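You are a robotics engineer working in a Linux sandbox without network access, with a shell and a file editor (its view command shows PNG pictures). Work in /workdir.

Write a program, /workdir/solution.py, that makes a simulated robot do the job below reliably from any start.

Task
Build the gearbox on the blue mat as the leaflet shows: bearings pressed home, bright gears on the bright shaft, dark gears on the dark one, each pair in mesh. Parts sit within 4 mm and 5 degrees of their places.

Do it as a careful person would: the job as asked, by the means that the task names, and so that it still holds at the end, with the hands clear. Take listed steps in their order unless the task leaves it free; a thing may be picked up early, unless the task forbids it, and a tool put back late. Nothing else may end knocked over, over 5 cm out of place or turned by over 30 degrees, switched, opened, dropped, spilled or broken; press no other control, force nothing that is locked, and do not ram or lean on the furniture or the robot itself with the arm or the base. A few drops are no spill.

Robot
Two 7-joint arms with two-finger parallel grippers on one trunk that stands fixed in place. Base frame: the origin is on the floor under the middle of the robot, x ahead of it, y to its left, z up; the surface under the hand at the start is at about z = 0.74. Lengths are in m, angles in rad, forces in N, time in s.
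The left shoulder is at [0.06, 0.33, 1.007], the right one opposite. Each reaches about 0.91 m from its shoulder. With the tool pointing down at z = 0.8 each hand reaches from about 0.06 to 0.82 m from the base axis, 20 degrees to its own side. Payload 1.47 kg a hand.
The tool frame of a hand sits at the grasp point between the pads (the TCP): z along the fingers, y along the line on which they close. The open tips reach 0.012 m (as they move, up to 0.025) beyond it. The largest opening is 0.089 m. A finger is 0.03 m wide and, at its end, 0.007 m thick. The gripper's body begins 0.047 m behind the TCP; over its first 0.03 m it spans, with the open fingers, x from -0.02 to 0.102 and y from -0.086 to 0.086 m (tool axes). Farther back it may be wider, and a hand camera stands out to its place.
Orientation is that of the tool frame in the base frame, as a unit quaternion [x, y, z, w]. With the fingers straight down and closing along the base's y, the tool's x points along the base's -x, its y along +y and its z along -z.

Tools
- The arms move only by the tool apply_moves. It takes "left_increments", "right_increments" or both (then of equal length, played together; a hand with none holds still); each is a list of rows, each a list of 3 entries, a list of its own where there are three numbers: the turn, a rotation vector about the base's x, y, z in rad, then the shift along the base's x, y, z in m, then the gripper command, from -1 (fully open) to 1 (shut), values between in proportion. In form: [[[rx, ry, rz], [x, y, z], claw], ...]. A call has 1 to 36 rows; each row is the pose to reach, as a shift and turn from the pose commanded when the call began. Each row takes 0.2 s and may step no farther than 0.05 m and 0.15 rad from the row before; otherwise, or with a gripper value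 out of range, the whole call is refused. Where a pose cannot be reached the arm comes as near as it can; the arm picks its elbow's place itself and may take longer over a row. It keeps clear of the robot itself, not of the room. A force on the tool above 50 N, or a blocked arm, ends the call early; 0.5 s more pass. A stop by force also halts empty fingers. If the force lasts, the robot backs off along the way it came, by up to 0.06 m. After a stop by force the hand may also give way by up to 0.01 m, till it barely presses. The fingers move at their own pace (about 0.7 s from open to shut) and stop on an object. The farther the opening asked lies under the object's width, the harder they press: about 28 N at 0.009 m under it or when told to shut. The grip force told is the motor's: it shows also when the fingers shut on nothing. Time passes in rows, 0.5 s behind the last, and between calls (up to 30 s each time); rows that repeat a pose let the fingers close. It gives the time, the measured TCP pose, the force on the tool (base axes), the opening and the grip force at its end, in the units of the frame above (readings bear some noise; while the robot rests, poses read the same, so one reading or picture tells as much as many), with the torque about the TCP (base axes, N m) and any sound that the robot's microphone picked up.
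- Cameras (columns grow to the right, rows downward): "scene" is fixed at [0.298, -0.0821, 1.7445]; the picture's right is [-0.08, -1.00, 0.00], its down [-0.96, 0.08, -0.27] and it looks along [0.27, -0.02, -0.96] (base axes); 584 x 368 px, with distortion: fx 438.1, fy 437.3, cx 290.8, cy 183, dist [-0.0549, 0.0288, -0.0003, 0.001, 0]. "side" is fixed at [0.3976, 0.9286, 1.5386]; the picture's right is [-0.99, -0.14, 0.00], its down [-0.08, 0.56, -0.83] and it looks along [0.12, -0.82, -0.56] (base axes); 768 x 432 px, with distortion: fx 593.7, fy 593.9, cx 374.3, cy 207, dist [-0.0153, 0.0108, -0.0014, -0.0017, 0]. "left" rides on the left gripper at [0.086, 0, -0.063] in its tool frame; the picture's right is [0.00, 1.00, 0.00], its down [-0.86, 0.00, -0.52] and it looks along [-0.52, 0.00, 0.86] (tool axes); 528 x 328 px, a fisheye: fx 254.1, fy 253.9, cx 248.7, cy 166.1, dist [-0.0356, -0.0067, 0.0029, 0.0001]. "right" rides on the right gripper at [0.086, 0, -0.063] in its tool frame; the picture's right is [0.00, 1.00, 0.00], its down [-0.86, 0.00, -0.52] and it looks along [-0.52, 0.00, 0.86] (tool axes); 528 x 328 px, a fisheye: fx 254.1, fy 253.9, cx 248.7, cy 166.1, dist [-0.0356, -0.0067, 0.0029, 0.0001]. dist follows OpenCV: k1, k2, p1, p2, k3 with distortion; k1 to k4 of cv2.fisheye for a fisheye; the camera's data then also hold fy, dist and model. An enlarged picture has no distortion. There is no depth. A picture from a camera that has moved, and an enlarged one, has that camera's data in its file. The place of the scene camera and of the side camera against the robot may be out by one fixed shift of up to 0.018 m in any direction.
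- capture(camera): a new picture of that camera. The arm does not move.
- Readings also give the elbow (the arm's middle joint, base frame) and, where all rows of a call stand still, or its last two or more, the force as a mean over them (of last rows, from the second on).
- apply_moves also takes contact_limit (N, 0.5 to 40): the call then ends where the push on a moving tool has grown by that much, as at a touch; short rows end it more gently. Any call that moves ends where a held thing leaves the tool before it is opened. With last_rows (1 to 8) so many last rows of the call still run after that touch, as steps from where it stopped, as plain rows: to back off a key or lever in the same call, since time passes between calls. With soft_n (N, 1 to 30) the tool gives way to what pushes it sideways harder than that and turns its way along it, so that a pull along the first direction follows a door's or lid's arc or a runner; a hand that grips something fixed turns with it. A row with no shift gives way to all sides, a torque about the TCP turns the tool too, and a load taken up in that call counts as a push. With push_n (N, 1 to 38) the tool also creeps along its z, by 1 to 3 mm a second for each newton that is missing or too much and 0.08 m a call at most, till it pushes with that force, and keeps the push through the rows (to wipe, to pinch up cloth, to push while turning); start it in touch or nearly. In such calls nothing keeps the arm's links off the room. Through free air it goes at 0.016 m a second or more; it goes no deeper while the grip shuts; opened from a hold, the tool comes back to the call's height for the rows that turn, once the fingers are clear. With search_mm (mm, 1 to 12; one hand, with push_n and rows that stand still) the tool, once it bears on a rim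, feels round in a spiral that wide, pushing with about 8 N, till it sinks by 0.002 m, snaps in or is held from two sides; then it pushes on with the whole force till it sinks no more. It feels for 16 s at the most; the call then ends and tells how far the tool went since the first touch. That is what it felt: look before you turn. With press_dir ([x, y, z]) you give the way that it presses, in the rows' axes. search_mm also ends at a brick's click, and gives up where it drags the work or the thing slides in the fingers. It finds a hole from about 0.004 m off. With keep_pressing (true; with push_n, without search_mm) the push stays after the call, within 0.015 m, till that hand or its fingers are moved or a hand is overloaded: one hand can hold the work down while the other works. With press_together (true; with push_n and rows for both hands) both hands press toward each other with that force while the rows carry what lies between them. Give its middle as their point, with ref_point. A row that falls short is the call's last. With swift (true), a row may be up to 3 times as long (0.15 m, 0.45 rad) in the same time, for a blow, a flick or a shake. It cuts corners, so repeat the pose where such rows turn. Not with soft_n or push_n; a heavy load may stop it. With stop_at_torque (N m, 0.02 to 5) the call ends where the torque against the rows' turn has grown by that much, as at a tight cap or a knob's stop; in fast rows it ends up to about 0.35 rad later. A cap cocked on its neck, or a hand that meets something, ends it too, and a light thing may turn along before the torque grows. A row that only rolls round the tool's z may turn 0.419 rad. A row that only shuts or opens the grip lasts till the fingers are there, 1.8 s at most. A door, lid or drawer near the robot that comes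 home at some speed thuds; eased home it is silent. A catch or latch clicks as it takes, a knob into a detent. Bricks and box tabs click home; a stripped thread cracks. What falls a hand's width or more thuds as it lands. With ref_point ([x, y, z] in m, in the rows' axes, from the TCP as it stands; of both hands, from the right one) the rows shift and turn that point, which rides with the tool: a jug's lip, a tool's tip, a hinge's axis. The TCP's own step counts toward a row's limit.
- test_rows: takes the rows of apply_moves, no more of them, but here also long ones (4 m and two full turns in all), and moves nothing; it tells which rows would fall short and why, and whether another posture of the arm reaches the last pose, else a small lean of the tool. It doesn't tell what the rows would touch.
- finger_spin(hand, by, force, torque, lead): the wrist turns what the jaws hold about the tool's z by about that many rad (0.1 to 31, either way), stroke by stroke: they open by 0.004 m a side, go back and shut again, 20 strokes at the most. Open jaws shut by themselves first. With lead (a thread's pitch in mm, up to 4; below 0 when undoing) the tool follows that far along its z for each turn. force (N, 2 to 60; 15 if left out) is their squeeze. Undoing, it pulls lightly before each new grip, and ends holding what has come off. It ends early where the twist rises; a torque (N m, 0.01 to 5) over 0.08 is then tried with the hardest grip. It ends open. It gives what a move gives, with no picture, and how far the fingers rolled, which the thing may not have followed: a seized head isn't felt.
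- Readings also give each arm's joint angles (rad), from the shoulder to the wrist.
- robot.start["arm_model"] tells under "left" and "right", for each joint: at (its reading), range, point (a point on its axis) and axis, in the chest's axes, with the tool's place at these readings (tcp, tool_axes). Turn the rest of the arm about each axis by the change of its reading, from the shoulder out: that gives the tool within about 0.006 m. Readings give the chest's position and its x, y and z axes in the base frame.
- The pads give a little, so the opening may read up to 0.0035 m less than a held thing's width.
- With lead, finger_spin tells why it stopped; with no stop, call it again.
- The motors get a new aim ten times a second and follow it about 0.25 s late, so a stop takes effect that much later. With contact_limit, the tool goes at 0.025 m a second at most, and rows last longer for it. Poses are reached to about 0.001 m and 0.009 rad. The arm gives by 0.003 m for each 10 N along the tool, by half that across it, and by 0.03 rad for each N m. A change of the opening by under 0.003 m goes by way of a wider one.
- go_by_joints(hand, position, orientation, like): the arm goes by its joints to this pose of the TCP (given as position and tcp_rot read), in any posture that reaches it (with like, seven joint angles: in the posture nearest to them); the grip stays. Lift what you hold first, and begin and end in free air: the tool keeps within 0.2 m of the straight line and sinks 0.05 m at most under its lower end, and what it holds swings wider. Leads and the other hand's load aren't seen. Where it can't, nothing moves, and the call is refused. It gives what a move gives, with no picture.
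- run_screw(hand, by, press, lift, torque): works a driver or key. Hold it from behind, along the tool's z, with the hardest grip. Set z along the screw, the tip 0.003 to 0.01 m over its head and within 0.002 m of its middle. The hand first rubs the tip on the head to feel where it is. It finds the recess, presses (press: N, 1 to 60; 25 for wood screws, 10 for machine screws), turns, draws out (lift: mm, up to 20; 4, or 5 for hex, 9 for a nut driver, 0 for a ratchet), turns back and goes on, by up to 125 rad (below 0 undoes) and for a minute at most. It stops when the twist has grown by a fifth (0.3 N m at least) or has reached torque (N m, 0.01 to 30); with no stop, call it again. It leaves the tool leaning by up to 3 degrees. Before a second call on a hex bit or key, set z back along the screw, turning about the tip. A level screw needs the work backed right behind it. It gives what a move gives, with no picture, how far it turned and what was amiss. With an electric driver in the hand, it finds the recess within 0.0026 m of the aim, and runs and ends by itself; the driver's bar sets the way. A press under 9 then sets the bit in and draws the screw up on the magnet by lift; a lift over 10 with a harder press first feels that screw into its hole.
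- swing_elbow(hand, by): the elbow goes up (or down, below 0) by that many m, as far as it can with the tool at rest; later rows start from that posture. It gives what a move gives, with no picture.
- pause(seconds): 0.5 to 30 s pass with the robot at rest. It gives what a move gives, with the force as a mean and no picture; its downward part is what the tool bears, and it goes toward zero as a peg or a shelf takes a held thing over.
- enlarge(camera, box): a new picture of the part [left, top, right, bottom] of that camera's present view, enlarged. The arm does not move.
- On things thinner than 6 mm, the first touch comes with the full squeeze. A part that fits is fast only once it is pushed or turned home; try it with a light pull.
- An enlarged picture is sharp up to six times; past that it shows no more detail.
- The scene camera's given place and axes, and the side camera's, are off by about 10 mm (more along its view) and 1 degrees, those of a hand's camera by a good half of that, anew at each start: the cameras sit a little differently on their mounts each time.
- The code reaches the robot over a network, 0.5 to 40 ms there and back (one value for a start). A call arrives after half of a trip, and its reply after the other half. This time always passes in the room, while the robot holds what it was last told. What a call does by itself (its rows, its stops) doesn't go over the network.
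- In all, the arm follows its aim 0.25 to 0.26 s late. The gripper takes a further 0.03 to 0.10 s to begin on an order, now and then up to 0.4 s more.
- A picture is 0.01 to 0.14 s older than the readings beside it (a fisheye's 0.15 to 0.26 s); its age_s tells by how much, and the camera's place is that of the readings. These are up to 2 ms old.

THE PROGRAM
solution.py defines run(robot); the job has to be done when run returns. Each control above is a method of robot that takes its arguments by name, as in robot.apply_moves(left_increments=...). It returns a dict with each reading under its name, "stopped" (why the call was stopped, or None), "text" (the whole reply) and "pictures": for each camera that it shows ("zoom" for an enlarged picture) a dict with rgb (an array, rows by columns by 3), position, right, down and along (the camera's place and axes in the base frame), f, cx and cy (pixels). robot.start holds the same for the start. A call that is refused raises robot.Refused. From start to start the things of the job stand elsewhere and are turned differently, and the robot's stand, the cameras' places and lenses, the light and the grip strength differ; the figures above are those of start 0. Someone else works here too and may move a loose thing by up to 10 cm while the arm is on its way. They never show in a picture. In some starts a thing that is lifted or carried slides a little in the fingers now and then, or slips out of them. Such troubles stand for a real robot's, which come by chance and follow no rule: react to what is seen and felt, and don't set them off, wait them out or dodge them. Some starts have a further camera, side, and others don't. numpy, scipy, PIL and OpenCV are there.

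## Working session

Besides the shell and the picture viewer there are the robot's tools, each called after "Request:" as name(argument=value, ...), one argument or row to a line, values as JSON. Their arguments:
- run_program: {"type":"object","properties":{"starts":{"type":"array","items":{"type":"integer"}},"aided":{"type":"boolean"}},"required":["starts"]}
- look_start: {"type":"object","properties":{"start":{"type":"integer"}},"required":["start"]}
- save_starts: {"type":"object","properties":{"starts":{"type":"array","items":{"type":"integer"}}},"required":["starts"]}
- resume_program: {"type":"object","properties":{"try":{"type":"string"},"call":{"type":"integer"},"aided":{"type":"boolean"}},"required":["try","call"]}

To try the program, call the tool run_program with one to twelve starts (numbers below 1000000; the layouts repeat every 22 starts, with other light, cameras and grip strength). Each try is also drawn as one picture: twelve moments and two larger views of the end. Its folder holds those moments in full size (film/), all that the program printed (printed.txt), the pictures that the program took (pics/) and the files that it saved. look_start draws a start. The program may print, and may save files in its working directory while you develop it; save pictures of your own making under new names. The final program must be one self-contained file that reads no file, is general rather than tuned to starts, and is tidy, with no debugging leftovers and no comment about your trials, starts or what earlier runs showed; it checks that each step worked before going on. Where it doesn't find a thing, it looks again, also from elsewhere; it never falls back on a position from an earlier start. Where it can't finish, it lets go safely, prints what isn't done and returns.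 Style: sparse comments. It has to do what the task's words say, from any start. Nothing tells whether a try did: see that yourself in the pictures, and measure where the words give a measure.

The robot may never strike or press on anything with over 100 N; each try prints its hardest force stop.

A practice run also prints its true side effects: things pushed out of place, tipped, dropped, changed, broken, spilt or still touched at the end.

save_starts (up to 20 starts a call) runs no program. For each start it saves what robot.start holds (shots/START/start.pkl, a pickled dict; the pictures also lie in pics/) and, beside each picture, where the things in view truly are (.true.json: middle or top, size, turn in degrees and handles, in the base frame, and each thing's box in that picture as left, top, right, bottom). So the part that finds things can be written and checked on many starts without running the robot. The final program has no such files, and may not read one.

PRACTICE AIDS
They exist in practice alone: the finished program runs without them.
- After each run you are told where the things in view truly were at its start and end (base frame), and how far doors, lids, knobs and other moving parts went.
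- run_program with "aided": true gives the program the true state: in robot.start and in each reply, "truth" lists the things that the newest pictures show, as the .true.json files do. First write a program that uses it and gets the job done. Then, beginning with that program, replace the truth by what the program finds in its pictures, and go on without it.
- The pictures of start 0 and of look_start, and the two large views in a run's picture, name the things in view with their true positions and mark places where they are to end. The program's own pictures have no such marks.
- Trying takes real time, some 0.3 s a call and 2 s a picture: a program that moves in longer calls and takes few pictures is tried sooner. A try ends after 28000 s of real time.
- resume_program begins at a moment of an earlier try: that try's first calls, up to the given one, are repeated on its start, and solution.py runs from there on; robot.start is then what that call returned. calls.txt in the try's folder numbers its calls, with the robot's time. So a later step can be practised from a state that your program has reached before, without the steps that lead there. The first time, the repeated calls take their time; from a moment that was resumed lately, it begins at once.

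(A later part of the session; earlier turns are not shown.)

```bash
cd /workdir && cat src/scout.py src/plan.py
```

```text
PARKS = {"left": (np.array([0.3, 0.45, 1.05]), hand_rotation(1.0)), "right": (np.array([0.36, -0.27, 1.03]), hand_rotation(3.5))}
OVERVIEWS = ((0.5, -0.25, 6.0), (0.5, 0.05, 0.2), (0.4, -0.1, 0.3), (0.55, -0.1, 3.0), (0.5, -0.2, 1.6))


def tried_at(tries, part):
    return [rotation for other, rotation in tries if other.kind == part.kind and norm(other.centre - part.centre) < 0.008]


class Scout:
    """Finds the things on the bench with the hand cameras, and keeps track of them."""

    def __init__(self, robot):
        self.bench = Bench()
        self.right, self.left = Arm(robot, "right", self.bench), Arm(robot, "left", self.bench)
        self.right.other, self.left.other = self.left, self.right
        self.wanted = list(KIT)
        self.recent = []  # pictures that the next search can start from
        self.earlier = []  # pictures of the fixtures with nothing fallen on them
        self.lost, self.last_seen = set(), {}
        self.failures, self.drags = [], []  # the part and the hand's rotation of each grip that failed, and of each drag
        self.examined = None
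        self.searches_left = 0

    def park(self, arm):
        if not arm.parked:
            arm.travel(*PARKS[arm.side])
            arm.parked = True

    def use(self, arm):
        self.park(arm.other)
        if not arm.calibrated:
            self.calibrate(arm)
        return arm

    def calibrate(self, arm):
        bench, pictures = self.bench, []
        arm.set_opening(0.0)
        for _ in range(8):
            picture = arm.view(bench.case.spot((15, -2), RIM + 3), 0.13, 0.28, [each.eye for each in pictures])
            pictures += [picture] if picture else []
            if len(pictures) >= (4 if arm is self.right else 3):
                case, fits = calibrate(pictures, bench.case)
                trace("calibrated", arm.side, case.pose * 1e3, fits, arm.camera.mount * 1e3)
                pictures = [each for each, count in zip(pictures, fits) if count >= 6]
                if len(pictures) == len(fits):
                    arm.calibrated = True
                    if arm is self.right:
                        bench.set_case(case)
                        self.recent = pictures
                    return
        raise Trouble(f"the {arm.side} camera could not be matched to the case")

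    def survey(self):
        bench, arm, pictures, best = self.bench, self.right, [], (0, None)
        self.park(self.left)
        arm.set_opening(0.0)
        for x, y, yaw in OVERVIEWS:
            arm.travel(np.array([x, y, 1.12]), hand_rotation(yaw, 0.1))
            pictures.append(arm.picture())
            if best[0] < 0.35:
                found = locate(pictures[-1:], rim_outline(), np.array([0.62, -0.1, TABLE]), 0.4, 0.002, around(90))
                best = max(best, found, key=lambda fit: fit[0])
            if len(pictures) > 1 and best[0] > 0.35:
                break
        if best[0] < 0.25:
            raise Trouble("the case was not found")
        bench.set_case(best[1])
        self.calibrate(arm)
        bench.mat = settle(pictures, mat_outline(), bench.mat, (6, 4, 2))
        bench.leaflet = settle(pictures, leaflet_outline(), bench.leaflet, (8, 5, 3, 2))
        _, rack = locate(pictures, rack_outline(), bench.mat.pose, 0.4, 0.002, around(90))
        bench.rack = settle(pictures, rack_outline(), rack, (2, 1.5))
        picture = arm.view(bench.rack.spot((0, 0), 28), 0.14, 0.36)
        if picture:
            bench.rack = settle([picture], rack_outline(), bench.rack, (6, 3, 2))
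            self.recent.append(picture)
        trace("bench", best[0], _, (bench.mat.pose - bench.case.pose) * 1e3, (bench.leaflet.pose - bench.case.pose) * 1e3, bench.rack.pose * 1e3)
        for picture in self.recent:
            self.observe(picture)
        pictures = self.recent
        self.search(self.wanted, most_views=30)
        self.earlier = pictures
        self.lost.clear()
        bench.surveyed = True

    def failed_at(self, part):
        return tried_at(self.failures, part)

    def usable(self, kind):
        return [part for part in self.bench.loose if part.kind == kind and part.sure and len(self.failed_at(part)) < 4]

    def missing(self, kinds):
        return [kind for kind in dict.fromkeys(kinds) if len(self.usable(kind)) < kinds.count(kind)]

    def lose(self, part):
        self.bench.loose = [other for other in self.bench.loose if other is not part]
        self.lost.add(part.kind)
        self.last_seen[part.kind] = part.centre

    def observe(self, picture):
        before = [part for part in self.bench.loose if part.sure]
        recheck(self.bench, picture)
        discover(self.bench, picture, list(dict.fromkeys(self.wanted)))
        for part in before:
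            if part not in self.bench.loose:
                self.lose(part)
        lacking = self.missing(self.wanted)
        self.bench.loose = [part for part in self.bench.loose if part.sure or part.kind in lacking or len(part.sights) < 3]
        trace("loose", self.bench)

    def look(self, target, radius, distance, unlike=(), without=None):
        """A picture of target from whichever hand gets there, or None."""
        near_right = self.right.kinematics.in_reach(target, hand_rotation(around(16), 0.6)).any()
        arms = (self.right, self.left) if near_right else (self.left, self.right)
        for arm, farther in itertools.product(arms, (0, 0.07)):
            if arm.kinematics.in_reach(target + (distance - 0.1) * UP, hand_rotation(around(16), 0.5)).any():
                try:
                    if picture := self.use(arm).view(target, radius, distance + farther, unlike, without):
                        return picture
                except Trouble as trouble:
                    print(f"While looking: {trouble}.")
        return None

    def look_at(self, part):
        unlike = [] if part.sure else [eye for _, eye in part.sights]
        target = part.at(part.kind.height * (0.6 if part.kind.long else 1) + 1)
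        return self.look(target, 0.095, 0.23 + 0.0004 * part.kind.height, unlike, part)

    def examine(self, part):
        """The part's pose in space by close pictures from several sides; None if they don't bear it out."""
        pictures = []
        for _ in range(3):
            picture = self.look(part.centre, 0.045 + 0.0004 * part.kind.height, 0.22, [each.eye for each in pictures], part)
            pictures += [picture] if picture else []
        fits = [sighted(self.bench, part, pictures, ways_on_table(part), part, 0.003), placed_in_space(self.bench, part, pictures, part)]
        self.examined = max(filter(None, fits), key=lambda fit: fit.score + 0.03 * (fit.axis[2] == 1), default=None)
        trace("examined", part, "->", *fits)
        return self.examined

    def outdone(self, part):
        """Whether something that is known better takes up its room."""
        better = [other for other in self.bench.loose if other.sure and other.score > part.score]
        return any(clashes(part, other) for other in better + self.bench.fitted)

    def take_in(self, part):
        if not self.outdone(part):
            self.bench.loose = [other for other in self.bench.loose if not clashes(part, other)] + [part]

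    def search(self, kinds, focus=None, most_views=20):
        """Looks over the table, first round focus, till all of these kinds are found, standing or fallen."""
        bench, coverage = self.bench, Coverage(self.bench, focus)
        doubted, combed, suspects, rejected = [], [], [], []
        for picture in self.recent:
            coverage.add(picture)
        self.recent = []
        for view in range(most_views):
            lacking = self.missing(kinds)
            if not lacking:
                return True
            wide = focus is None and coverage.open_share > 0.08
            doubts = [part for part in bench.loose if part.kind in lacking and not part.sure and doubted.count(part) < 2]
            trace("search", view, coverage.open_share, [kind.name for kind in lacking], len(doubts))
            if focus is not None and view < 2:
                picture = self.look(at_height(focus, TABLE + 0.02), 0.16, 0.31, [each.eye for each in coverage.pictures[-1:]])
            elif doubts and (focus is not None or coverage.open_share < 0.2 or len(doubts) >= len(lacking)):
                doubted.append(max(doubts, key=lambda part: part.score))
                picture = self.look_at(doubted[-1])
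            elif not wide and (suspect := self.next_suspect(lacking, coverage, combed, suspects)):
                found = self.examine(suspect) and newness(bench, self.examined, self.earlier)
                if found and found.score > 0.33:
                    self.take_in(found)
                elif found:
                    rejected.append(found)
                continue
            else:
                target = coverage.next_target(self.right.position, 3.5 if wide else 2)
                unlike = [each.eye for each in coverage.pictures if norm(each.middle() - target) < 0.1]
                picture = self.look(target, 0.2 if wide else 0.14, 0.37 if wide else 0.3, unlike)
            if picture:
                self.observe(picture)
                coverage.add(picture)
        for part in sorted(rejected, key=lambda each: -each.score):
            if part.kind in self.missing(kinds) and part.score > 0.2 and not self.failed_at(part):
                self.take_in(part)
        return not self.missing(kinds)

    def next_suspect(self, kinds, coverage, combed, suspects):
        """The likeliest fallen part in the pictures that has not been examined; suspects holds [part, examined]."""
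        bench = self.bench
        bench.loose = [part for part in bench.loose if part.sure]

        def best():
            fresh = [entry for entry in suspects if entry[0].kind in kinds
                     and not any(done and clashes(entry[0], other) for other, done in suspects)]
            return max(fresh, key=lambda entry: entry[0].score, default=None)

        for picture in reversed(coverage.pictures):
            if picture not in combed and (best() is None or best()[0].score < 0.35):
                combed.append(picture)
                pictures = [picture] + [each for each in reversed(coverage.pictures) if each is not picture]
                fits = [placed_in_space(bench, guess, pictures) for kind in kinds for guess in fallen_guesses(bench, picture, kind)]
                fits = [newness(bench, fit, self.earlier) for fit in fits if fit and fit.score > 0.17 and coverage.covers(fit.centre)]
                suspects += [[fit, False] for fit in fits if not self.outdone(fit)]
                trace("combed", *sorted(filter(None, fits), key=lambda fit: -fit.score)[:3])
        entry = best()
        if entry is None or entry[0].score < (0.26 if coverage.open_share > 0.1 else 0.17):
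            return None
        entry[1] = True
        return entry[0]

    def find_lost(self):
        """Finds again what has gone from its spot, so that the hands keep clear of it."""
        for kind in [kind for kind in dict.fromkeys(self.wanted) if kind in self.lost]:
            self.search([kind] * self.wanted.count(kind), self.last_seen[kind], 12)
        self.lost.clear()

    def fresh_part(self, kind, near):
        """A part of that kind, just looked at."""
        for _ in range(6):
            if not self.usable(kind) and not self.search([kind], self.last_seen.get(kind)):
                self.searches_left, self.failures = self.searches_left - 1, []
                raise Trouble("it was not found")
            part = min(self.usable(kind),
                       key=lambda each: norm(each.foot - near) - each.score / 2 + len(self.failed_at(each)) - each.upright)
            if part is self.examined:
                return part
            if part.axis[2] == 1 and (picture := self.look_at(part)):
                self.observe(picture)
                self.recent = [picture]
            if part not in self.bench.loose:
                continue
            if part.axis[2] == 1 and not self.failed_at(part) and (kind.slender or part.sights[-1][0] > 0.5):
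                return part
            found = self.examine(part)
            if found and found.score > 0.2:
                self.bench.loose[self.bench.loose.index(part)] = found
                return found
            self.lose(part)
        raise Trouble("it did not stay where it was seen")
YAWS = around(48)
RELEASE = 0.0045
MOST_LEAN = 1.15
DRAG_SHARES = np.linspace(0.2, 1, 5)[:, None]


@dataclass
class Stroke:
    """A pose that the tool goes straight down to from rise above it, where the arm has these joints."""
    cost: float
    position: np.ndarray
    rotation: np.ndarray
    joints: np.ndarray
    rise: float
    opening: float
    held: Part
    target: Part
    drop: float = 0.0


@dataclass
class Plan:
    cost: float
    arm: Arm
    part: Part
    width: float
    pick: Stroke
    way_out: np.ndarray
    place: Stroke


def pitch_of(held):
    return math.atan2(-held.axis[0], -held.axis[2])


def in_hand(kind, pitch, pad, height, depth=0.0):
    """The part in the tool frame, with a point of the pads at that height (mm) and depth past its axis."""
    axis, past = np.array([-math.sin(pitch), 0, -math.cos(pitch)]), np.sign(pitch) * np.array([-math.cos(pitch), 0, math.sin(pitch)])
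    return Part(kind, pad - (height * axis + depth * past) * MM, axis)


def end_holds(kind):
    """Holds from the top end: their cost, width and the part in the tool frame."""
    pitches, shifts = (0, 0.12, 0.25, 0.4, 0.55, 0.7), (0, 4, -4, 8, -8, 11, -11)
    for (rank, (radius, bite)), pitch, shift in itertools.product(enumerate(kind.holds), pitches, shifts):
        cost = 0.3 * rank + 0.006 * shift ** 2 + 3 * max(pitch - 0.3, 0) * (not kind.slender)
        for sign in (1, -1) if pitch else (1,):
            pad = np.array([sign * shift * MM, 0, tip_length(2 * radius * MM)])
            yield cost, 2 * radius * MM, in_hand(kind, sign * pitch, pad, bite)


def side_holds(kind):
    """Holds from the side with a corner of the pads, for a part that lies; best where they grip a long line near its middle."""
    radius = kind.holds[0][0]
    _, low, top = min(kind.cylinders(), key=lambda cylinder: abs(cylinder[0] - radius))
    depths = (0.55 * radius, 0.8 * radius) if kind.slender else (3, 6)
    corners = np.arange(top + 9, low, -6 if kind.long else -3)
    for pitch, depth, corner in itertools.product((0.55, 0.7, 0.85, 1.0, 1.2, 1.57), depths, corners):
        first, last = max(corner - min(depth * math.tan(pitch), 28), low), min(corner + depth / math.tan(pitch), top)
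        if last - first < 6 or (radius < kind.radius - 1 and corner - 28 * math.sin(pitch) < low + 2):
            continue
        cost = 0.4 + 0.1 * max(12 - last + first, 0) + 0.3 * max(abs(first + last - kind.height) / 2 - 4, 0) / (last - first)
        for sign in (1, -1):
            pad = np.array([-sign * 0.014, 0, tip_length(2 * radius * MM)])
            yield cost + 0.5 * (sign < 0), 2 * radius * MM, in_hand(kind, sign * pitch, pad, corner, depth)


def grips(part):
    """Ways to take a part, the best first: cost, width, opening, the part in the tool frame and the part the same way up."""
    holds = list(end_holds(part.kind)) + ([] if part.axis[2] > 0.95 else list(side_holds(part.kind)))
    ends = [part] if part.kind.long or part.upright else [part, part.flipped()]
    return sorted(((cost + 0.5 * fine ** 2, width, width + margin, held, end) for cost, width, held in holds for end in ends
                   for fine, margin in enumerate((0.01, 0.0055, 0.0035))), key=lambda grip: grip[0])


def hand_rotations(axis, pitch, most_roll):
    """The rotations of a hand at that pitch to an axis, as far as it points down and closes nearly level."""
    rotations = frame_of(axis) @ hand_rotation(YAWS + math.atan2(axis[1], axis[0]), pitch)
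    return rotations[(abs(rotations[:, 2, 1]) <= most_roll) & (rotations[:, 2, 2] < -math.cos(MOST_LEAN))]


def awkwardness(rotations):
    return 0.8 * np.arccos(np.minimum(-rotations[:, 2, 2], 1)) + 3 * abs(rotations[:, 2, 1])


def clearances(bench, positions, rotations, hand, offsets, without=None):
    """For each pose and each offset from it: the least gap between the hand and anything else."""
    centres = placed(hand, positions, rotations)[:, None] + offsets[:, None]
    return (bench.gap(centres, without) - hand[:, 3] - 0.002 * (hand[:, 3] > 0)).min(-1)


def tightness(gaps):
    return 2.5 * np.clip(1 - gaps / 0.005, 0, 1) ** 2


def needed_rise(bench, part, hand, position, rotation):
    """How far the hand has to rise to clear the part, and to bring the part clear of the case."""
    heights, tips = part.skin()[:, 2], placed(hand[:7], position, rotation)[:, 2].min()
    return max(0.05, heights.max() + 0.018 - tips, bench.skyline(part.centre) + 0.026 - heights.min())


def best_stroke(arm, costs, positions, rotations, hand, targets, limit):
    """The cheapest of these poses that the arm can work at: its cost, index, posture and rise; or None."""
    best = None
    for index in np.argsort(costs):
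        if costs[index] >= limit:
            break
        rise = needed_rise(arm.bench, targets[index], hand, positions[index], rotations[index])
        joints, cost = arm.stroke(positions[index], rotations[index], rise)
        if costs[index] + 0.6 * cost < limit:
            limit = costs[index] + 0.6 * cost
            best = limit, index, joints, rise
    return best


def plan_place(arm, held, width, targets, most_drop, limit=12.0, near=None):
    """How to lower a held part to one of the targets (cost, part); it may have to be let go up to most_drop above."""
    poses = [(cost, target, rotation) for cost, target in targets if cost < limit
             for rotation in hand_rotations(target.axis, pitch_of(held), 0.01)]
    if not poses:
        return None
    costs, targets, rotations = zip(*poses)
    rotations = np.array(rotations)
    positions = np.array([target.foot for target in targets]) - rotations @ held.foot
    hand = np.concatenate([hand_balls(width + RELEASE), hand_balls(width)[:42]])
    heights = np.array([0, 1.5, 3, 4.5, 6, 7.5, 9, 11, 14, 20, 30, 45, 65, 90]) * MM
    gaps = np.minimum.accumulate(clearances(arm.bench, positions, rotations, hand, heights[:, None] * UP)[:, ::-1], 1)[:, ::-1]
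    options = np.where((gaps[:, :7] > 0.0006) & (heights[:7] <= most_drop), heights[:7] * 120 + 0.5 * tightness(gaps[:, 3:10]), np.inf)
    costs = costs + options.min(1) + awkwardness(rotations)
    if near is not None:
        costs += 0.08 * norm(rotations[..., 0] - near[:, 0])
    best = best_stroke(arm, costs, positions, rotations, hand, targets, limit)
    if best is None:
        return None
    cost, index, joints, rise = best
    drop = heights[options[index].argmin()]
    return Stroke(cost, positions[index], rotations[index], joints, rise, width + RELEASE, held, targets[index], drop)


def way_out(bench, part):
    """The sideways shift that frees a part from under an overhang before it is lifted."""
    if part.upright and (part.kind.long or bench.in_case(part.centre)):
        return np.zeros(3)
    skin = part.skin() + 0.002 * UP
    shifts = np.concatenate([np.zeros((1, 3))] + [length * heading(around(12)) for length in (0.003, 0.007, 0.012, 0.02)])

    def worst_gap(offsets):
        return min(bench.solid_gap(skin + offsets[:, None], part).min(), 0.0015)

    start = worst_gap(np.zeros((1, 3)))
    merits = [worst_gap(shift + np.arange(0, 0.04, 0.004)[:, None] * UP) + min(worst_gap(shift[None] / 2) - start, 0) for shift in shifts]
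    return shifts[np.argmax(merits - 0.1 * norm(shifts))]


def plan_move(arm, part, targets, most_drop, limit, failed=()):
    """The best way for an arm to take a part and bring it to one of the targets, unlike the failed rotations; or None."""
    bench, best, places = arm.bench, None, {}
    out = way_out(bench, part)
    path = np.array([0, 0.005, 0.018, 0.032, 0.05])[:, None] * UP
    path = np.concatenate([path, path[1:] + out]) if out.any() else path
    for base, width, opening, held, end in grips(part):
        if base >= limit:
            break
        rotations = hand_rotations(end.axis, pitch_of(held), 0.4)
        positions = end.foot - rotations @ held.foot
        hand = np.concatenate([hand_balls(opening), hand_balls(width)[:42]])
        costs = base + awkwardness(rotations)
        fit = (costs < limit) & arm.kinematics.in_reach(positions, rotations)
        fit &= placed(hand[:7], positions, rotations)[..., 2].min(1, initial=np.inf) > bench.case.pose[2] + 0.0007
        if not fit.any() or places.get(held, True) is None or (held.gap(hand[:, :3]) - hand[:, 3]).min() < -0.0005:
            continue
        for balls in (hand[:42:3], hand):
            fit[fit] = clearances(bench, positions[fit], rotations[fit], balls, path[:1], part)[:, 0] > 0.0007
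        positions, rotations, costs = positions[fit], rotations[fit], costs[fit]
        gaps = clearances(bench, positions, rotations, hand, path[1:], part).min(1)
        costs = np.where(gaps > 0.0007, costs + tightness(gaps), np.inf)
        if costs.min(initial=np.inf) >= limit:
            continue
        eyes = positions + 0.05 * UP + rotations @ CAMERA_PLACE
        costs += 0.8 * bench.hidden(end.ring(*part.kind.marks[0], 6)[0][:, None], eyes, part).mean(0)
        costs += 0.05 * norm(rotations[..., 0] - arm.rotation[:, 0])
        costs += sum(1.5 * np.exp(-((rotations - other) ** 2).sum((1, 2)) / 0.3) for other in failed)
        pick = best_stroke(arm, costs, positions, rotations, hand, [part] * len(costs), limit)
        if pick is None:
            continue
        cost, index, joints, rise = pick
        if held not in places:
            places[held] = plan_place(arm, held, width, targets, most_drop, limit - base, rotations[index])
        place = places[held]
        if place and cost + place.cost < limit:
            pick = Stroke(cost, positions[index], rotations[index], joints, rise, opening, held, end)
            best = Plan(cost + place.cost, arm, part, width, pick, out, place)
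            limit = best.cost - 0.25
    return best


def openness(bench, part, shifts):
    """From 0 to 3 for each shift of a part: how much room it has round it, low down and higher up."""
    skin = part.skin()
    footprint = skin * [1, 1, 0] + skin[:, 2].min() * UP + shifts[..., None, :]
    return sum(np.minimum(bench.gap(footprint + rise * UP, part).min(-1) / rise, 1) for rise in (0.02, 0.04, 0.08))


def drag_shifts(bench, part, shoulder):
    """The finger tips' shifts that bring a part toward more room, the best first: the gain, the shift, and the part's own shift."""
    kind = part.kind
    shifts = np.array([0, 0.009, 0.018, 0.03, 0.042])[:, None, None] * heading(around(24))
    moves = (shifts - (shifts @ part.axis)[..., None] * part.axis) / 2 if kind.slender and not part.upright else shifts
    scrapes = bench.solid_gap(part.skin() + 0.002 * UP + (moves[..., None, :] * DRAG_SHARES)[..., None, :], part).min((2, 3))
    gains = openness(bench, part, moves) + 500 * np.minimum(scrapes, 0.0015) + 4 * moves @ unit(shoulder - part.centre) - 3 * norm(shifts)
    gains = gains[1:] - gains[0]
    if kind.slender and part.upright:  # a longer stroke would topple it
        options = zip(gains.max(0), 0.008 * unit(shifts[1]), 0.008 * unit(shifts[1]))
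    else:
        options = zip(gains.ravel(), shifts[1:].reshape(-1, 3), moves[1:].reshape(-1, 3))
    return sorted((option for option in options if option[0] > 0.05), key=lambda option: -option[0])


def touches(part):
    """Poses of the shut hand with its tips on a part: their positions and rotations, and the point of the tips that touches."""
    leans = turn_of([lean * way for lean in (0.3, 0.6) for way in heading(around(8))])
    rotations = np.concatenate([hand_rotation(around(72)), *(leans[:, None] @ hand_rotation(YAWS[::3]))])
    pads = np.array([(x * MM, y * MM, tip_length(0.0)) for x in (-11, -9, -7, 0, 7, 9, 11) for y in (-5, -3.5, -2, 0, 2, 3.5, 5)])
    heights = rotations[:, 2] @ pads.T
    turns, points = np.nonzero(heights < heights.min(1, keepdims=True) + 0.0003)
    top = part.at(part.kind.height) if part.upright else part.centre + min(part.kind.holds[0][0] * MM, np.ptp(part.skin()[:, 2]) / 2) * UP
    return top - np.einsum("nij,nj->ni", rotations[turns], pads[points]), rotations[turns], pads[points]


def plan_drag(arm, part, failed):
    """Where to set the shut finger tips on a part, and their shift that slides or rolls it into the open; or None."""
    bench, hand, best, limit = arm.bench, hand_balls(0.0), None, 9.0
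    positions, rotations, pads = touches(part)
    fit = arm.kinematics.in_reach(positions, rotations)
    for balls, heights in ((hand[:42:3], [0]), (hand, [0]), (hand, [0, 6, 14, 30, 50])):
        positions, rotations, pads = positions[fit], rotations[fit], pads[fit]
        gaps = clearances(bench, positions, rotations, balls, np.outer(heights, UP) * MM, part).min(1)
        fit = gaps > 0.0007
    costs = 0.5 * np.arccos(np.minimum(-rotations[:, 2, 2], 1)) + np.where(fit, tightness(gaps), np.inf) + norm(pads[:, :2] * [10, 40])
    costs += sum(np.exp(-((rotations - other) ** 2).sum((1, 2)) / 0.1) for other in failed)
    for gain, shift, move in drag_shifts(bench, part, arm.kinematics.points[0]):
        trail = part.kind.slender * (0.005 * unit(shift) if part.upright else move)
        uncovered = np.maximum(abs(pads - trail @ rotations - [0, 0, tip_length(0.0)]) - [0.013, 0.006, 0.0005], 0)
        crosswise = abs(rotations[..., 1] @ unit(shift)) * (part.kind.slender and part.upright)
        totals = costs + 0.5 / (gain + 0.1) + 400 * norm(uncovered) + 5 * crosswise ** 2
        if (fit := totals < limit).any():
            gaps = clearances(bench, positions[fit], rotations[fit], hand, DRAG_SHARES * shift, part).min(1)
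            totals[fit] += np.where(gaps > 0.0005, 0.5 * tightness(gaps), np.inf)
        if found := best_stroke(arm, totals, positions, rotations, hand, [part] * len(totals), limit):
            limit, index, joints, rise = found
            best = Stroke(limit, positions[index], rotations[index], joints, rise, 0.0, None, part.moved(0.8 * move)), shift
    return best
```

```bash
cd /workdir && cat src/sight.py
```

```text
PLAN_STEP = 0.0008
LEAST_TINTS = {"red": (0.07, -0.033, -0.037), "seal": (0.036, -0.016, -0.02), "gold": (0.036, 0.014, -0.05),
               "green": (-0.04, 0.05, -0.01), "blue": (-0.06, -0.012, 0.072)}


def ways(shifts=(), turns=()):
    """The freedoms of a fit: shifts and turns, each as large as is to be expected."""
    return np.array([(*shift, 0, 0, 0) for shift in shifts] + [(0, 0, 0, *turn) for turn in turns])


def ways_on_table(part):
    return ways(0.003 * np.eye(3)[:2], [] if part.upright else [0.06 * UP])


def ways_in_space(part):
    return ways(0.004 * np.eye(3), 0.1 * frame_of(part.axis).T[:2])


def peaks(score, count):
    cells = np.argwhere((score == cv2.dilate(score, np.ones((9, 9)))) & (score > 0.15))
    return sorted(map(tuple, cells), key=lambda cell: -score[cell])[:count]


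def ramp(value, low, high):
    return float(np.clip((value - low) / (high - low), 0, 1))


def colour_match(colour, samples):
    levels, tints = samples[:2].mean(1), samples / (samples.sum(1, keepdims=True) + 1e-6) - 1 / 3
    if colour not in LEAST_TINTS:
        shade = ramp(levels.min(), 0.62, 0.8) if colour == "steel" else ramp(levels[0], 0.82, 0.7) * ramp(levels[0], 0.25, 0.35)
        return shade * ramp(norm(tints).max(), 0.05, 0.03)
    least = np.array(LEAST_TINTS[colour])
    amounts = tints @ least / (least @ least)
    ends = ramp(amounts[2] / max(amounts[:2].min(), 1e-6), 1, 0.7) if len(amounts) > 2 else ramp(levels[0], 0.45, 0.6)
    return ramp(amounts[:2].min(), 0.4, 0.9) * ramp(unit(tints[:2].mean(0)) @ unit(least), 0.86, 0.95) * ends


def tooth_match(part, picture):
    teeth = part.kind.teeth
    colours = picture.sample(picture.smooth, picture.project(part.ring(0.9 * teeth, 9.5, 8 * teeth)[0]))
    power = (abs(np.fft.rfft(colours, axis=0) / len(colours)) ** 2).sum(1)
    return min(1.0, 0.4 + 1.2 * math.sqrt(power[teeth] / (power[8:teeth + 8].sum() + 0.005)))


def paint_match(part, picture):
    """From 0 to 1: how well the colour of the face or the flank is the kind's."""
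    kind, sight = part.kind, unit(picture.eye - part.centre)
    if not kind.long and sight @ part.axis < 0:
        part = part.flipped()
    matches = []
    if sight @ part.axis > 0.4:
        matches.append(colour_match(kind.colour, np.array([picture.colour(part.ring(*ring)[0]) for ring in kind.paint])))
    if kind is DARK_SHAFT or (not part.upright and (kind.slender or kind is COLLAR)):
        line, across = segment(part.at(0.3 * kind.height), part.at(0.8 * kind.height), 20)[0], unit(np.cross(part.axis, sight))
        for side in (-0.6, 0, 0.6) if kind.colour == "steel" else (0,):
            out = kind.holds[0][0] * MM * (side * across + math.sqrt(1 - side ** 2) * np.cross(across, part.axis))
            matches.append(colour_match(kind.colour, picture.colour(line + out)[None]))
    return max(matches, default=0.6)


def seen_outline(bench, part, picture, known=None, close=False):
    """The part's edges that the picture shows; None if too few."""
    points, tangents, sides = part.outline(picture.eye, close)
    shown = (sides >= 0) & picture.shows(picture.project(points)) & picture.past_fingers(points)
    if not shown.any() or (part.upright and not picture.shows(picture.project(part.at(part.kind.height)))):
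        return None
    shown[shown] = ~bench.hidden(points[shown], picture.eye, known)
    return (points[shown], tangents[shown], sides[shown]) if shown.sum() > (0.55 if part.upright else 0.35) * (sides >= 0).sum() else None


def fit_shape(bench, part, pictures, freedoms, known=None, span=0.0, close=False):
    """The part moved till its edges lie on those of the pictures, with a score from 0 to 1 for each that shows it; or None."""
    seen = {picture: seen_outline(bench, part, picture, known, close) for picture in pictures}
    pictures = [picture for picture in pictures if seen[picture] is not None]
    if not pictures:
        return None
    centre, start = part.centre, np.zeros(6)

    def outline(amounts, picture):
        change, (points, tangents, _) = start + amounts @ freedoms, seen[picture]
        turn = turn_of(change[3:])
        return centre + change[:3] + (points - centre) @ turn.T, tangents @ turn.T

    if span:
        shifts = square_grid(0, span, 0.0008).reshape(-1, 3)[:, :2] @ unit(freedoms[:2, :3])
        points, tangents, _ = seen[pictures[0]]
        start[:3] = shifts[pictures[0].edge_support(points[::2] + shifts[:, None], tangents[::2], 0.0009).mean(1).argmax()]
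    scale = pictures[0].focus[0] / norm(pictures[0].eye - centre)
    widths = (0.001, 0.0006) if len(freedoms) < 3 else (0.002, 0.0012, 0.0007)
    reaches = [max(1.5, width * scale) for width in widths + (0.0003,) * close]
    amounts = fit_edges(pictures, outline, np.zeros(len(freedoms)), np.ones(len(freedoms)), reaches)
    sights = []
    for picture in pictures:
        support, sides = picture.edge_support(*outline(amounts, picture), 0.0007), seen[picture][2]
        weakest = min([support[sides == side].mean() for side in range(4) if (sides == side).sum() > 5] + [1])
        sights.append((max(support.mean() if part.upright else (support.mean() + weakest) / 2, 0), picture.eye))
    change = start + amounts @ freedoms
    return replace(part.moved(change[:3], change[3:]), sights=tuple(sights))


def sighted(bench, part, pictures, freedoms, known=None, span=0.0):
    """As fit_shape, the scores also weighed by colour and teeth."""
    part = fit_shape(bench, part, pictures, freedoms, known, span)
    if part is not None:
        showing = [picture for picture in pictures if any(np.array_equal(picture.eye, eye) for _, eye in part.sights)]
        toothed = part.kind.teeth and part.upright
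        paint = np.mean([paint_match(part, each) * (tooth_match(part, each) if toothed else 1) for each in showing])
        part.sights = tuple((score * paint, eye) for score, eye in part.sights)
    return part


def fair_sight(part, picture):
    sight = picture.eye - part.centre
    return norm(sight) < 0.52 and unit(sight)[2] > 0.6


def clashes(part, other):
    balls = part.balls()
    return (other.gap(balls[:, :3]) - balls[:, 3]).min() < -0.005 or part.gap(other.centre) < -0.002


# ---- parts that stand on the table

def standing_guesses(bench, picture, kinds):
    middle = at_height(picture.middle(), bench.case.pose[2])
    cells = square_grid(middle, min(0.2, 0.7 * norm(middle - picture.eye) * picture.size[0] / picture.focus[0]), PLAN_STEP)
    support = cv2.resize(bench.support(cells[1::3, 1::3]), cells.shape[:2], interpolation=cv2.INTER_NEAREST)
    feet, fields, guesses = cells + np.nan_to_num(support)[..., None] * MM * UP, {}, []
    for kind in kinds:
        if kind in (BRIGHT_SHAFT, DARK_SHAFT, SPINDLE):
            guesses += bench.rack_places(kind)
        if kind in (BRIGHT_SHAFT, DARK_SHAFT):
            continue
        level = kind.marks[0][1]
        if round(level / 3) not in fields:
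            fields[round(level / 3)] = picture.plan_edges(feet + level * MM * UP)
        rings = joined([circle(0, radius * MM, 64) for radius, height in kind.marks if abs(height - level) < 2])
        score = match(fields[round(level / 3)], *rings, PLAN_STEP) * np.isfinite(support)
        guesses += [Part(kind, feet[cell].copy(), UP) for cell in peaks(score, 16 if kind.slender else 4)]
    return guesses


def recheck(bench, picture):
    """Corrects the known standing parts by a picture, and forgets those that it shows are not there."""
    for part in sorted((each for each in bench.loose if each.upright), key=lambda each: each.score):
        found = sighted(bench, part, [picture], ways_on_table(part), part, 0.004) if fair_sight(part, picture) else None
        if found is None:
            continue
        if found.score < (0.15 if part.sure else 0.24):
            bench.loose.remove(part)
            continue
        if norm(picture.eye - part.centre) < 1.2 * min(norm(eye - part.centre) for _, eye in part.sights) + 0.05:
            part.foot, part.axis = found.foot, found.axis
        part.sights += found.sights


def discover(bench, picture, kinds):
    """Adds the standing parts that a picture shows, in place of weaker ones at the same spot."""
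    found = []
    for guess in standing_guesses(bench, picture, kinds):
        rivals = [part for part in bench.loose if clashes(guess, part)]
        if any(part.sights[-1][0] > 0.6 or (part.kind == guess.kind and norm(part.foot - guess.foot) < 0.002) for part in rivals):
            continue
        if fair_sight(guess, picture) and paint_match(guess, picture) > 0.15:
            found.append(sighted(bench, guess, [picture], ways_on_table(guess), next(iter(rivals), None), 0.007 * guess.kind.long))
    for part in sorted((each for each in found if each and each.score > 0.33), key=lambda each: -each.score):
        rivals = [other for other in bench.loose if clashes(part, other)]
        if all(part.score > other.score + 0.1 * other.sure for other in rivals) and not any(clashes(part, other) for other in bench.fitted):
            has_room = part.kind.long or bench.fixture_gap(part.skin()).min() > -0.004
            if has_room and (rivals or seen_outline(bench, part, picture) is not None):
                bench.loose = [other for other in bench.loose if other not in rivals] + [part]


# ---- parts that lie anyhow

def aspects(kind):
    """Axes, in a camera's frame, for all the ways that a kind can look."""
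    reach, axes = max(kind.height / 2, kind.radius), []
    for tilt in (0.6, 0.9, 1.15, 1.57) if kind.slender else (0.2, 0.55, 0.8, 1.0, 1.2, 1.45):
        count = min(math.ceil(2 * reach * math.sin(tilt)), 72 if kind.slender else 20)
        axes += list(heading(around(count)) * math.sin(tilt) - math.cos(tilt) * UP)
    return np.array(axes)


def in_sight(bench, guess, picture, known=None):
    near = guess.centre + 0.015 * unit(picture.eye - guess.centre)
    return fair_sight(guess, picture) and picture.shows(picture.project(near), 10) and not bench.hidden(near[None], picture.eye, known)[0]


def fallen_guesses(bench, picture, kind, count=6):
    """Poses in which the picture may show the part; their depth and their slope toward the eye are rough."""
    middle, axes, stride = picture.middle() - picture.eye, aspects(kind), 3 if kind.long else 2
    view, pixel = frame_of(unit(middle)), 0.0007 / norm(middle)
    angles = square_grid(0, math.atan(0.55 * picture.size[0] / picture.focus[0]), pixel)
    rays = (angles * np.sinc(norm(angles) / math.pi)[..., None] + np.cos(norm(angles))[..., None] * UP) @ view.T
    field, pad = picture.plan_edges(picture.eye + rays, True), 130
    maps = [np.maximum(field @ way - 0.6 * norm(field), 0) for way in doubled(heading(around(12) / 2)).astype(np.float32)]
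    maps = np.array([cv2.GaussianBlur(cv2.dilate(each, np.ones((3, 3))), (0, 0), 0.5 * stride) for each in maps]) / 0.4
    maps = np.pad(maps - 0.8 * cv2.GaussianBlur(maps.mean(0), (0, 0), 4), ((0, 0), (pad, pad), (pad, pad)))
    points, tangents, sides = (values[:, ::2] for values in Part(kind, -axes * kind.height / 2 * MM, axes).outline(-0.3 * UP))
    channels = np.round(np.arctan2(-tangents[..., 1], tangents[..., 0]) / math.pi * 12).astype(int) % 12
    busy = cv2.GaussianBlur(norm(field), (0, 0), kind.radius)[::stride, ::stride] > 0.03
    found = []
    for distance in norm(middle) * 0.93 ** np.arange(-3, 7):
        centres, likely = picture.eye + distance * rays[::stride, ::stride], busy.copy()
        likely[busy] = abs(bench.solid_gap(centres[busy]) - 0.01) < 0.019
        cells = np.ravel_multi_index(stride * np.argwhere(likely).T + pad, maps.shape[1:])
        steps = np.clip(np.round(points[..., :2] / distance / pixel).astype(int), -pad, pad)
        offsets = steps @ [maps.shape[2], 1] + channels * maps[0].size
        scores = []
        for offset, side in zip(offsets, sides):
            members = (side[side >= 0, None] == np.unique(side[side >= 0])).astype(np.float32)
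            means = maps.ravel()[cells[:, None] + offset[side >= 0]] @ (members / members.sum(0))
            scores.append(0.75 * means.mean(1) + 0.25 * means.min(1))
        best, which = np.zeros(busy.shape), np.zeros(busy.shape, int)
        best[likely], which[likely] = np.max(scores, 0), np.argmax(scores, 0)
        for cell in peaks(best, 2 * count):
            axis = view @ frame_of(unit(centres[cell] - picture.eye) @ view) @ axes[which[cell]]
            guess = Part(kind, centres[cell] - axis * kind.height / 2 * MM, axis)
            if in_sight(bench, guess, picture):
                found.append((best[cell] * (0.3 + paint_match(guess, picture)), guess))
    guesses = []
    for _, guess in sorted(found, key=lambda each: -each[0]):
        if all(norm(unit(guess.centre - picture.eye) - unit(other.centre - picture.eye)) > 0.025 for other in guesses):
            guesses.append(guess)
    return guesses[:count]


def best_pose(part, pictures, changes):
    """Of these changes (shift, turn) to a part's pose, the one whose edges the pictures bear out best."""
    moved, total = part.moved(changes[:, :3], changes[:, 3:]), 0
    for picture in pictures:
        points, tangents, sides = (values[:, ::3] for values in moved.outline(picture.eye))
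        shown = (sides >= 0) & picture.shows(picture.project(points)) & picture.past_fingers(points)
        total = total + (picture.edge_support(points, tangents, crisp=True) * shown).sum(1) / (shown.sum(1) + 8)
    return replace(moved, foot=moved.foot[total.argmax()], axis=moved.axis[total.argmax()])


def lattice(*spans):
    """All sums of one step out of each span; a span is a change and the multiples of it."""
    changes, multiples = zip(*spans)
    return sum(np.multiply.outer(steps, change) for change, steps in zip(changes, np.meshgrid(*multiples))).reshape(-1, 6)


def free_fit(bench, guess, pictures, known):
    kind, ray = guess.kind, unit(guess.centre - pictures[0].eye)
    depth, slope = ways([ray], [unit(np.cross(guess.axis, ray))])
    depths, slopes = np.arange(-0.03, 0.031, 0.003), np.arange(-1.7, 1.71, 0.1 if kind.long else 0.2)
    part = best_pose(guess, pictures, lattice((depth, depths), (slope, slopes)))
    scatter = np.random.default_rng(0).normal(size=(250, 5)) * [1, 1, 1, *[1 if kind.long else 2.5] * 2]
    scatter[0] = 0
    for size in (0.5, 0.35, 0.2):
        part = best_pose(part, pictures, size * scatter @ ways_in_space(part))
        if kind.long:
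            part = best_pose(part, pictures, lattice((ways([part.axis])[0], np.arange(-0.024, 0.025, 0.0008))))
    part = fit_shape(bench, part if kind.long or part.axis[2] > 0 else part.flipped(), pictures, ways_in_space(part), known)
    return part and sighted(bench, part, pictures, ways_in_space(part), known)


def level_fits(bench, part, pictures, known):
    """The part standing or lying on the level that it is nearest to."""
    tilt = 0 if part.upright else part.kind.lying_tilt
    axis = math.sin(tilt) * unit(part.axis * [1, 1, 0]) + math.cos(tilt) * UP
    for level in {0, np.nan_to_num(bench.support(part.centre[None])[0])}:
        centre = at_height(part.centre, bench.case.pose[2] + level * MM + part.kind.ride(tilt))
        if abs(centre[2] - part.centre[2]) < 0.006:
            guess = Part(part.kind, centre - axis * part.kind.height / 2 * MM, axis)
            yield sighted(bench, guess, pictures, ways_on_table(guess), known, 0.003)


def placed_in_space(bench, guess, pictures, known=None):
    """A rough guess fitted to all the pictures that show it; None unless it rests on something."""
    pictures = [each for each in pictures if in_sight(bench, guess, each, known)][:4]
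    if len(pictures) < 2:
        return None
    fits = [free_fit(bench, start, pictures, known) for start in (guess, guess.flipped())[:1 + guess.kind.long]]
    free = max(filter(None, fits), key=lambda fit: fit.score, default=None)
    if free is None:
        return None
    fits = [(0.05 + fit.score, fit) for fit in level_fits(bench, free, pictures, known) if fit] + [(free.score, free)]
    deepest = 0.012 if bench.in_case(free.centre) else 0.005
    fits = [(score, fit) for score, fit in fits
            if bench.solid_gap(fit.skin(), known).min() > -deepest and bench.footing_gap(fit.skin(), known).min() < 0.005]
    return max(fits, key=lambda each: each[0])[1] if fits else None


def newness(bench, part, earlier):
    """The part with its scores lowered by as much as earlier pictures show of it: then it is only a feature of the fixtures."""
    skin = part.skin()
    if min(bench.fixture_gap(skin).min(), bench.room_gap(skin).min()) > 0.004 and not bench.in_case(part.centre):
        return part
    fits = [fit_shape(bench, part, [picture], 0.3 * ways_in_space(part)) for picture in earlier if in_sight(bench, part, picture)]
    shown = np.mean([fit.score for fit in fits if fit] or [0])
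    return replace(part, sights=tuple((score - shown, eye) for score, eye in part.sights))


# ---- a part in the fingers, and in the case

def ways_in_fingers(rotation):
    x, y, z = rotation.T
    return ways([0.002 * x, 0.002 * z, 0.001 * y], [0.03 * y])


def slipped_pose(bench, load, picture):
    """Of all the ways that a part can have slid and swung between the pads, the one that the picture bears out best."""
    position, rotation = picture.tool()
    closing, fits = rotation[:, 1], []
    lever = load.centre - load.at(np.clip((position + 0.02 * rotation[:, 2] - load.foot) @ load.axis / MM, 0, load.kind.height))
    ahead, down, swing = ways([np.cross(closing, UP), -UP], [closing])
    for first in np.arange(-1.8, 1.8, 0.4):
        angles = first + np.arange(0, 0.4, 0.033 if load.kind.long else 0.08)
        changes = lattice((ahead, np.arange(-0.005, 0.0051, 0.001)), (down, np.arange(-0.004, 0.0131, 0.001)), (swing, angles))
        changes[:, :3] += turn_of(changes[:, 3:]) @ lever - lever
        fits.append(fit_shape(bench, best_pose(load, [picture], changes), [picture], ways_in_fingers(rotation)))
    return max(filter(None, fits), key=lambda fit: fit.score, default=None)


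def case_offset(bench, picture, place, load=None, guess=None):
    """How far this place of the case lies from where it is thought to be, as seen in this one picture."""
    guess = np.median(bench.lifts) * UP if guess is None else guess
    points, tangents = bench.case.lay(*joined(rim_holes()))
    shown = picture.shows(picture.project(points), 8) & picture.past_fingers(points) & ~bench.hidden(points, picture.eye)
    if load is not None:
        shown &= load.gap(sight_lines(points, picture.eye)).min(1) > 0.001
    if shown.sum() < 30:
        return guess

    def holes(change, _):
        return points[shown] + change[:3] + change[3] * np.cross(UP, points[shown] - place), tangents[shown]

    change = fit_edges([picture], holes, np.append(guess, 0), np.array([0.001, 0.001, 0.0005, 0.008]), (6, 3, 2))
    support = picture.edge_support(*holes(change, picture), 0.0005).mean()
    trace("case offset", change * 1e3, shown.sum(), support)
    if support < 0.5 or norm(change[:3]) > 0.003:
        return guess
    bench.lifts.append(change[2])
    return change[:3]


def seen_above(bench, home, picture, most):
    """The part as the picture shows it at its place or up to most above; None if it doesn't."""
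    offset, fits = case_offset(bench, picture, home.foot), []
    known = next((part for part in bench.fitted if norm(part.foot - home.foot) < 1e-6), None)
    for high in np.arange(0, most, 0.002):
        fit = fit_shape(bench, home.moved(offset + high * UP), [picture], ways([0.004 * UP, *0.0002 * np.eye(3)[:2]]), known)
        if fit:
            fits.append((fit.score - 0.05 * (high > 0) - 2 * high, fit.moved(-offset)))
    score, best = max(fits, key=lambda each: each[0], default=(0, None))
    trace("above", best, best and (best.foot - home.foot) * 1e3)
    return best if score > 0.3 and best.foot[2] > home.foot[2] - 0.002 else None


class Coverage:
    """How well the pictures of a search have shown each place of the table."""

    def __init__(self, bench, focus):
        cells = square_grid(bench.mat.spot((-100, 50)), 0.46, 0.02)
        heights, (x, y, _) = bench.support(cells), bench.mat.local(cells)
        if focus is not None:
            heights[bench.in_case(cells)] = RIM
        self.bench, self.pictures = bench, []
        self.cells = cells + (np.nan_to_num(heights)[..., None] + 14) * MM * UP
        self.interest = np.isfinite(heights) * np.clip(1.2 + (MAT_HALF[0] + x) / 180, 0, 1) * np.clip(1 + (MAT_HALF[1] - y) / 120, 0, 1)
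        if focus is not None:
            self.interest *= 0.1 + np.exp(-(norm((cells - focus)[..., :2]) / 0.15) ** 2)
        self.unseen = np.ones(heights.shape)

    @property
    def open_share(self):
        return (self.interest * self.unseen).sum() / self.interest.sum()

    def covers(self, point):
        return norm((self.cells[self.interest > 0] - point)[:, :2]).min() < 0.1

    def add(self, picture):
        self.pictures.append(picture)
        sight = picture.eye - self.cells
        shown = (self.interest > 0) & (norm(sight) < 0.5) & (unit(sight)[..., 2] > 0.65) & picture.past_fingers(self.cells)
        shown &= picture.shows(picture.project(self.cells), 30) & picture.shows(picture.project(self.cells + 0.05 * UP), 10)
        shown[shown] = ~self.bench.hidden(self.cells[shown], picture.eye)
        self.unseen[shown] *= 0.15

    def next_target(self, near, blur):
        gain = cv2.GaussianBlur(self.interest * self.unseen ** 2, (0, 0), blur) * (self.interest > 0)
        target = self.cells[np.unravel_index((gain / (1 + norm(self.cells - near))).argmax(), gain.shape)]
        self.unseen *= 1 - 0.6 * np.exp(-(norm(self.cells - target) / 0.07) ** 2)
        return target
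```

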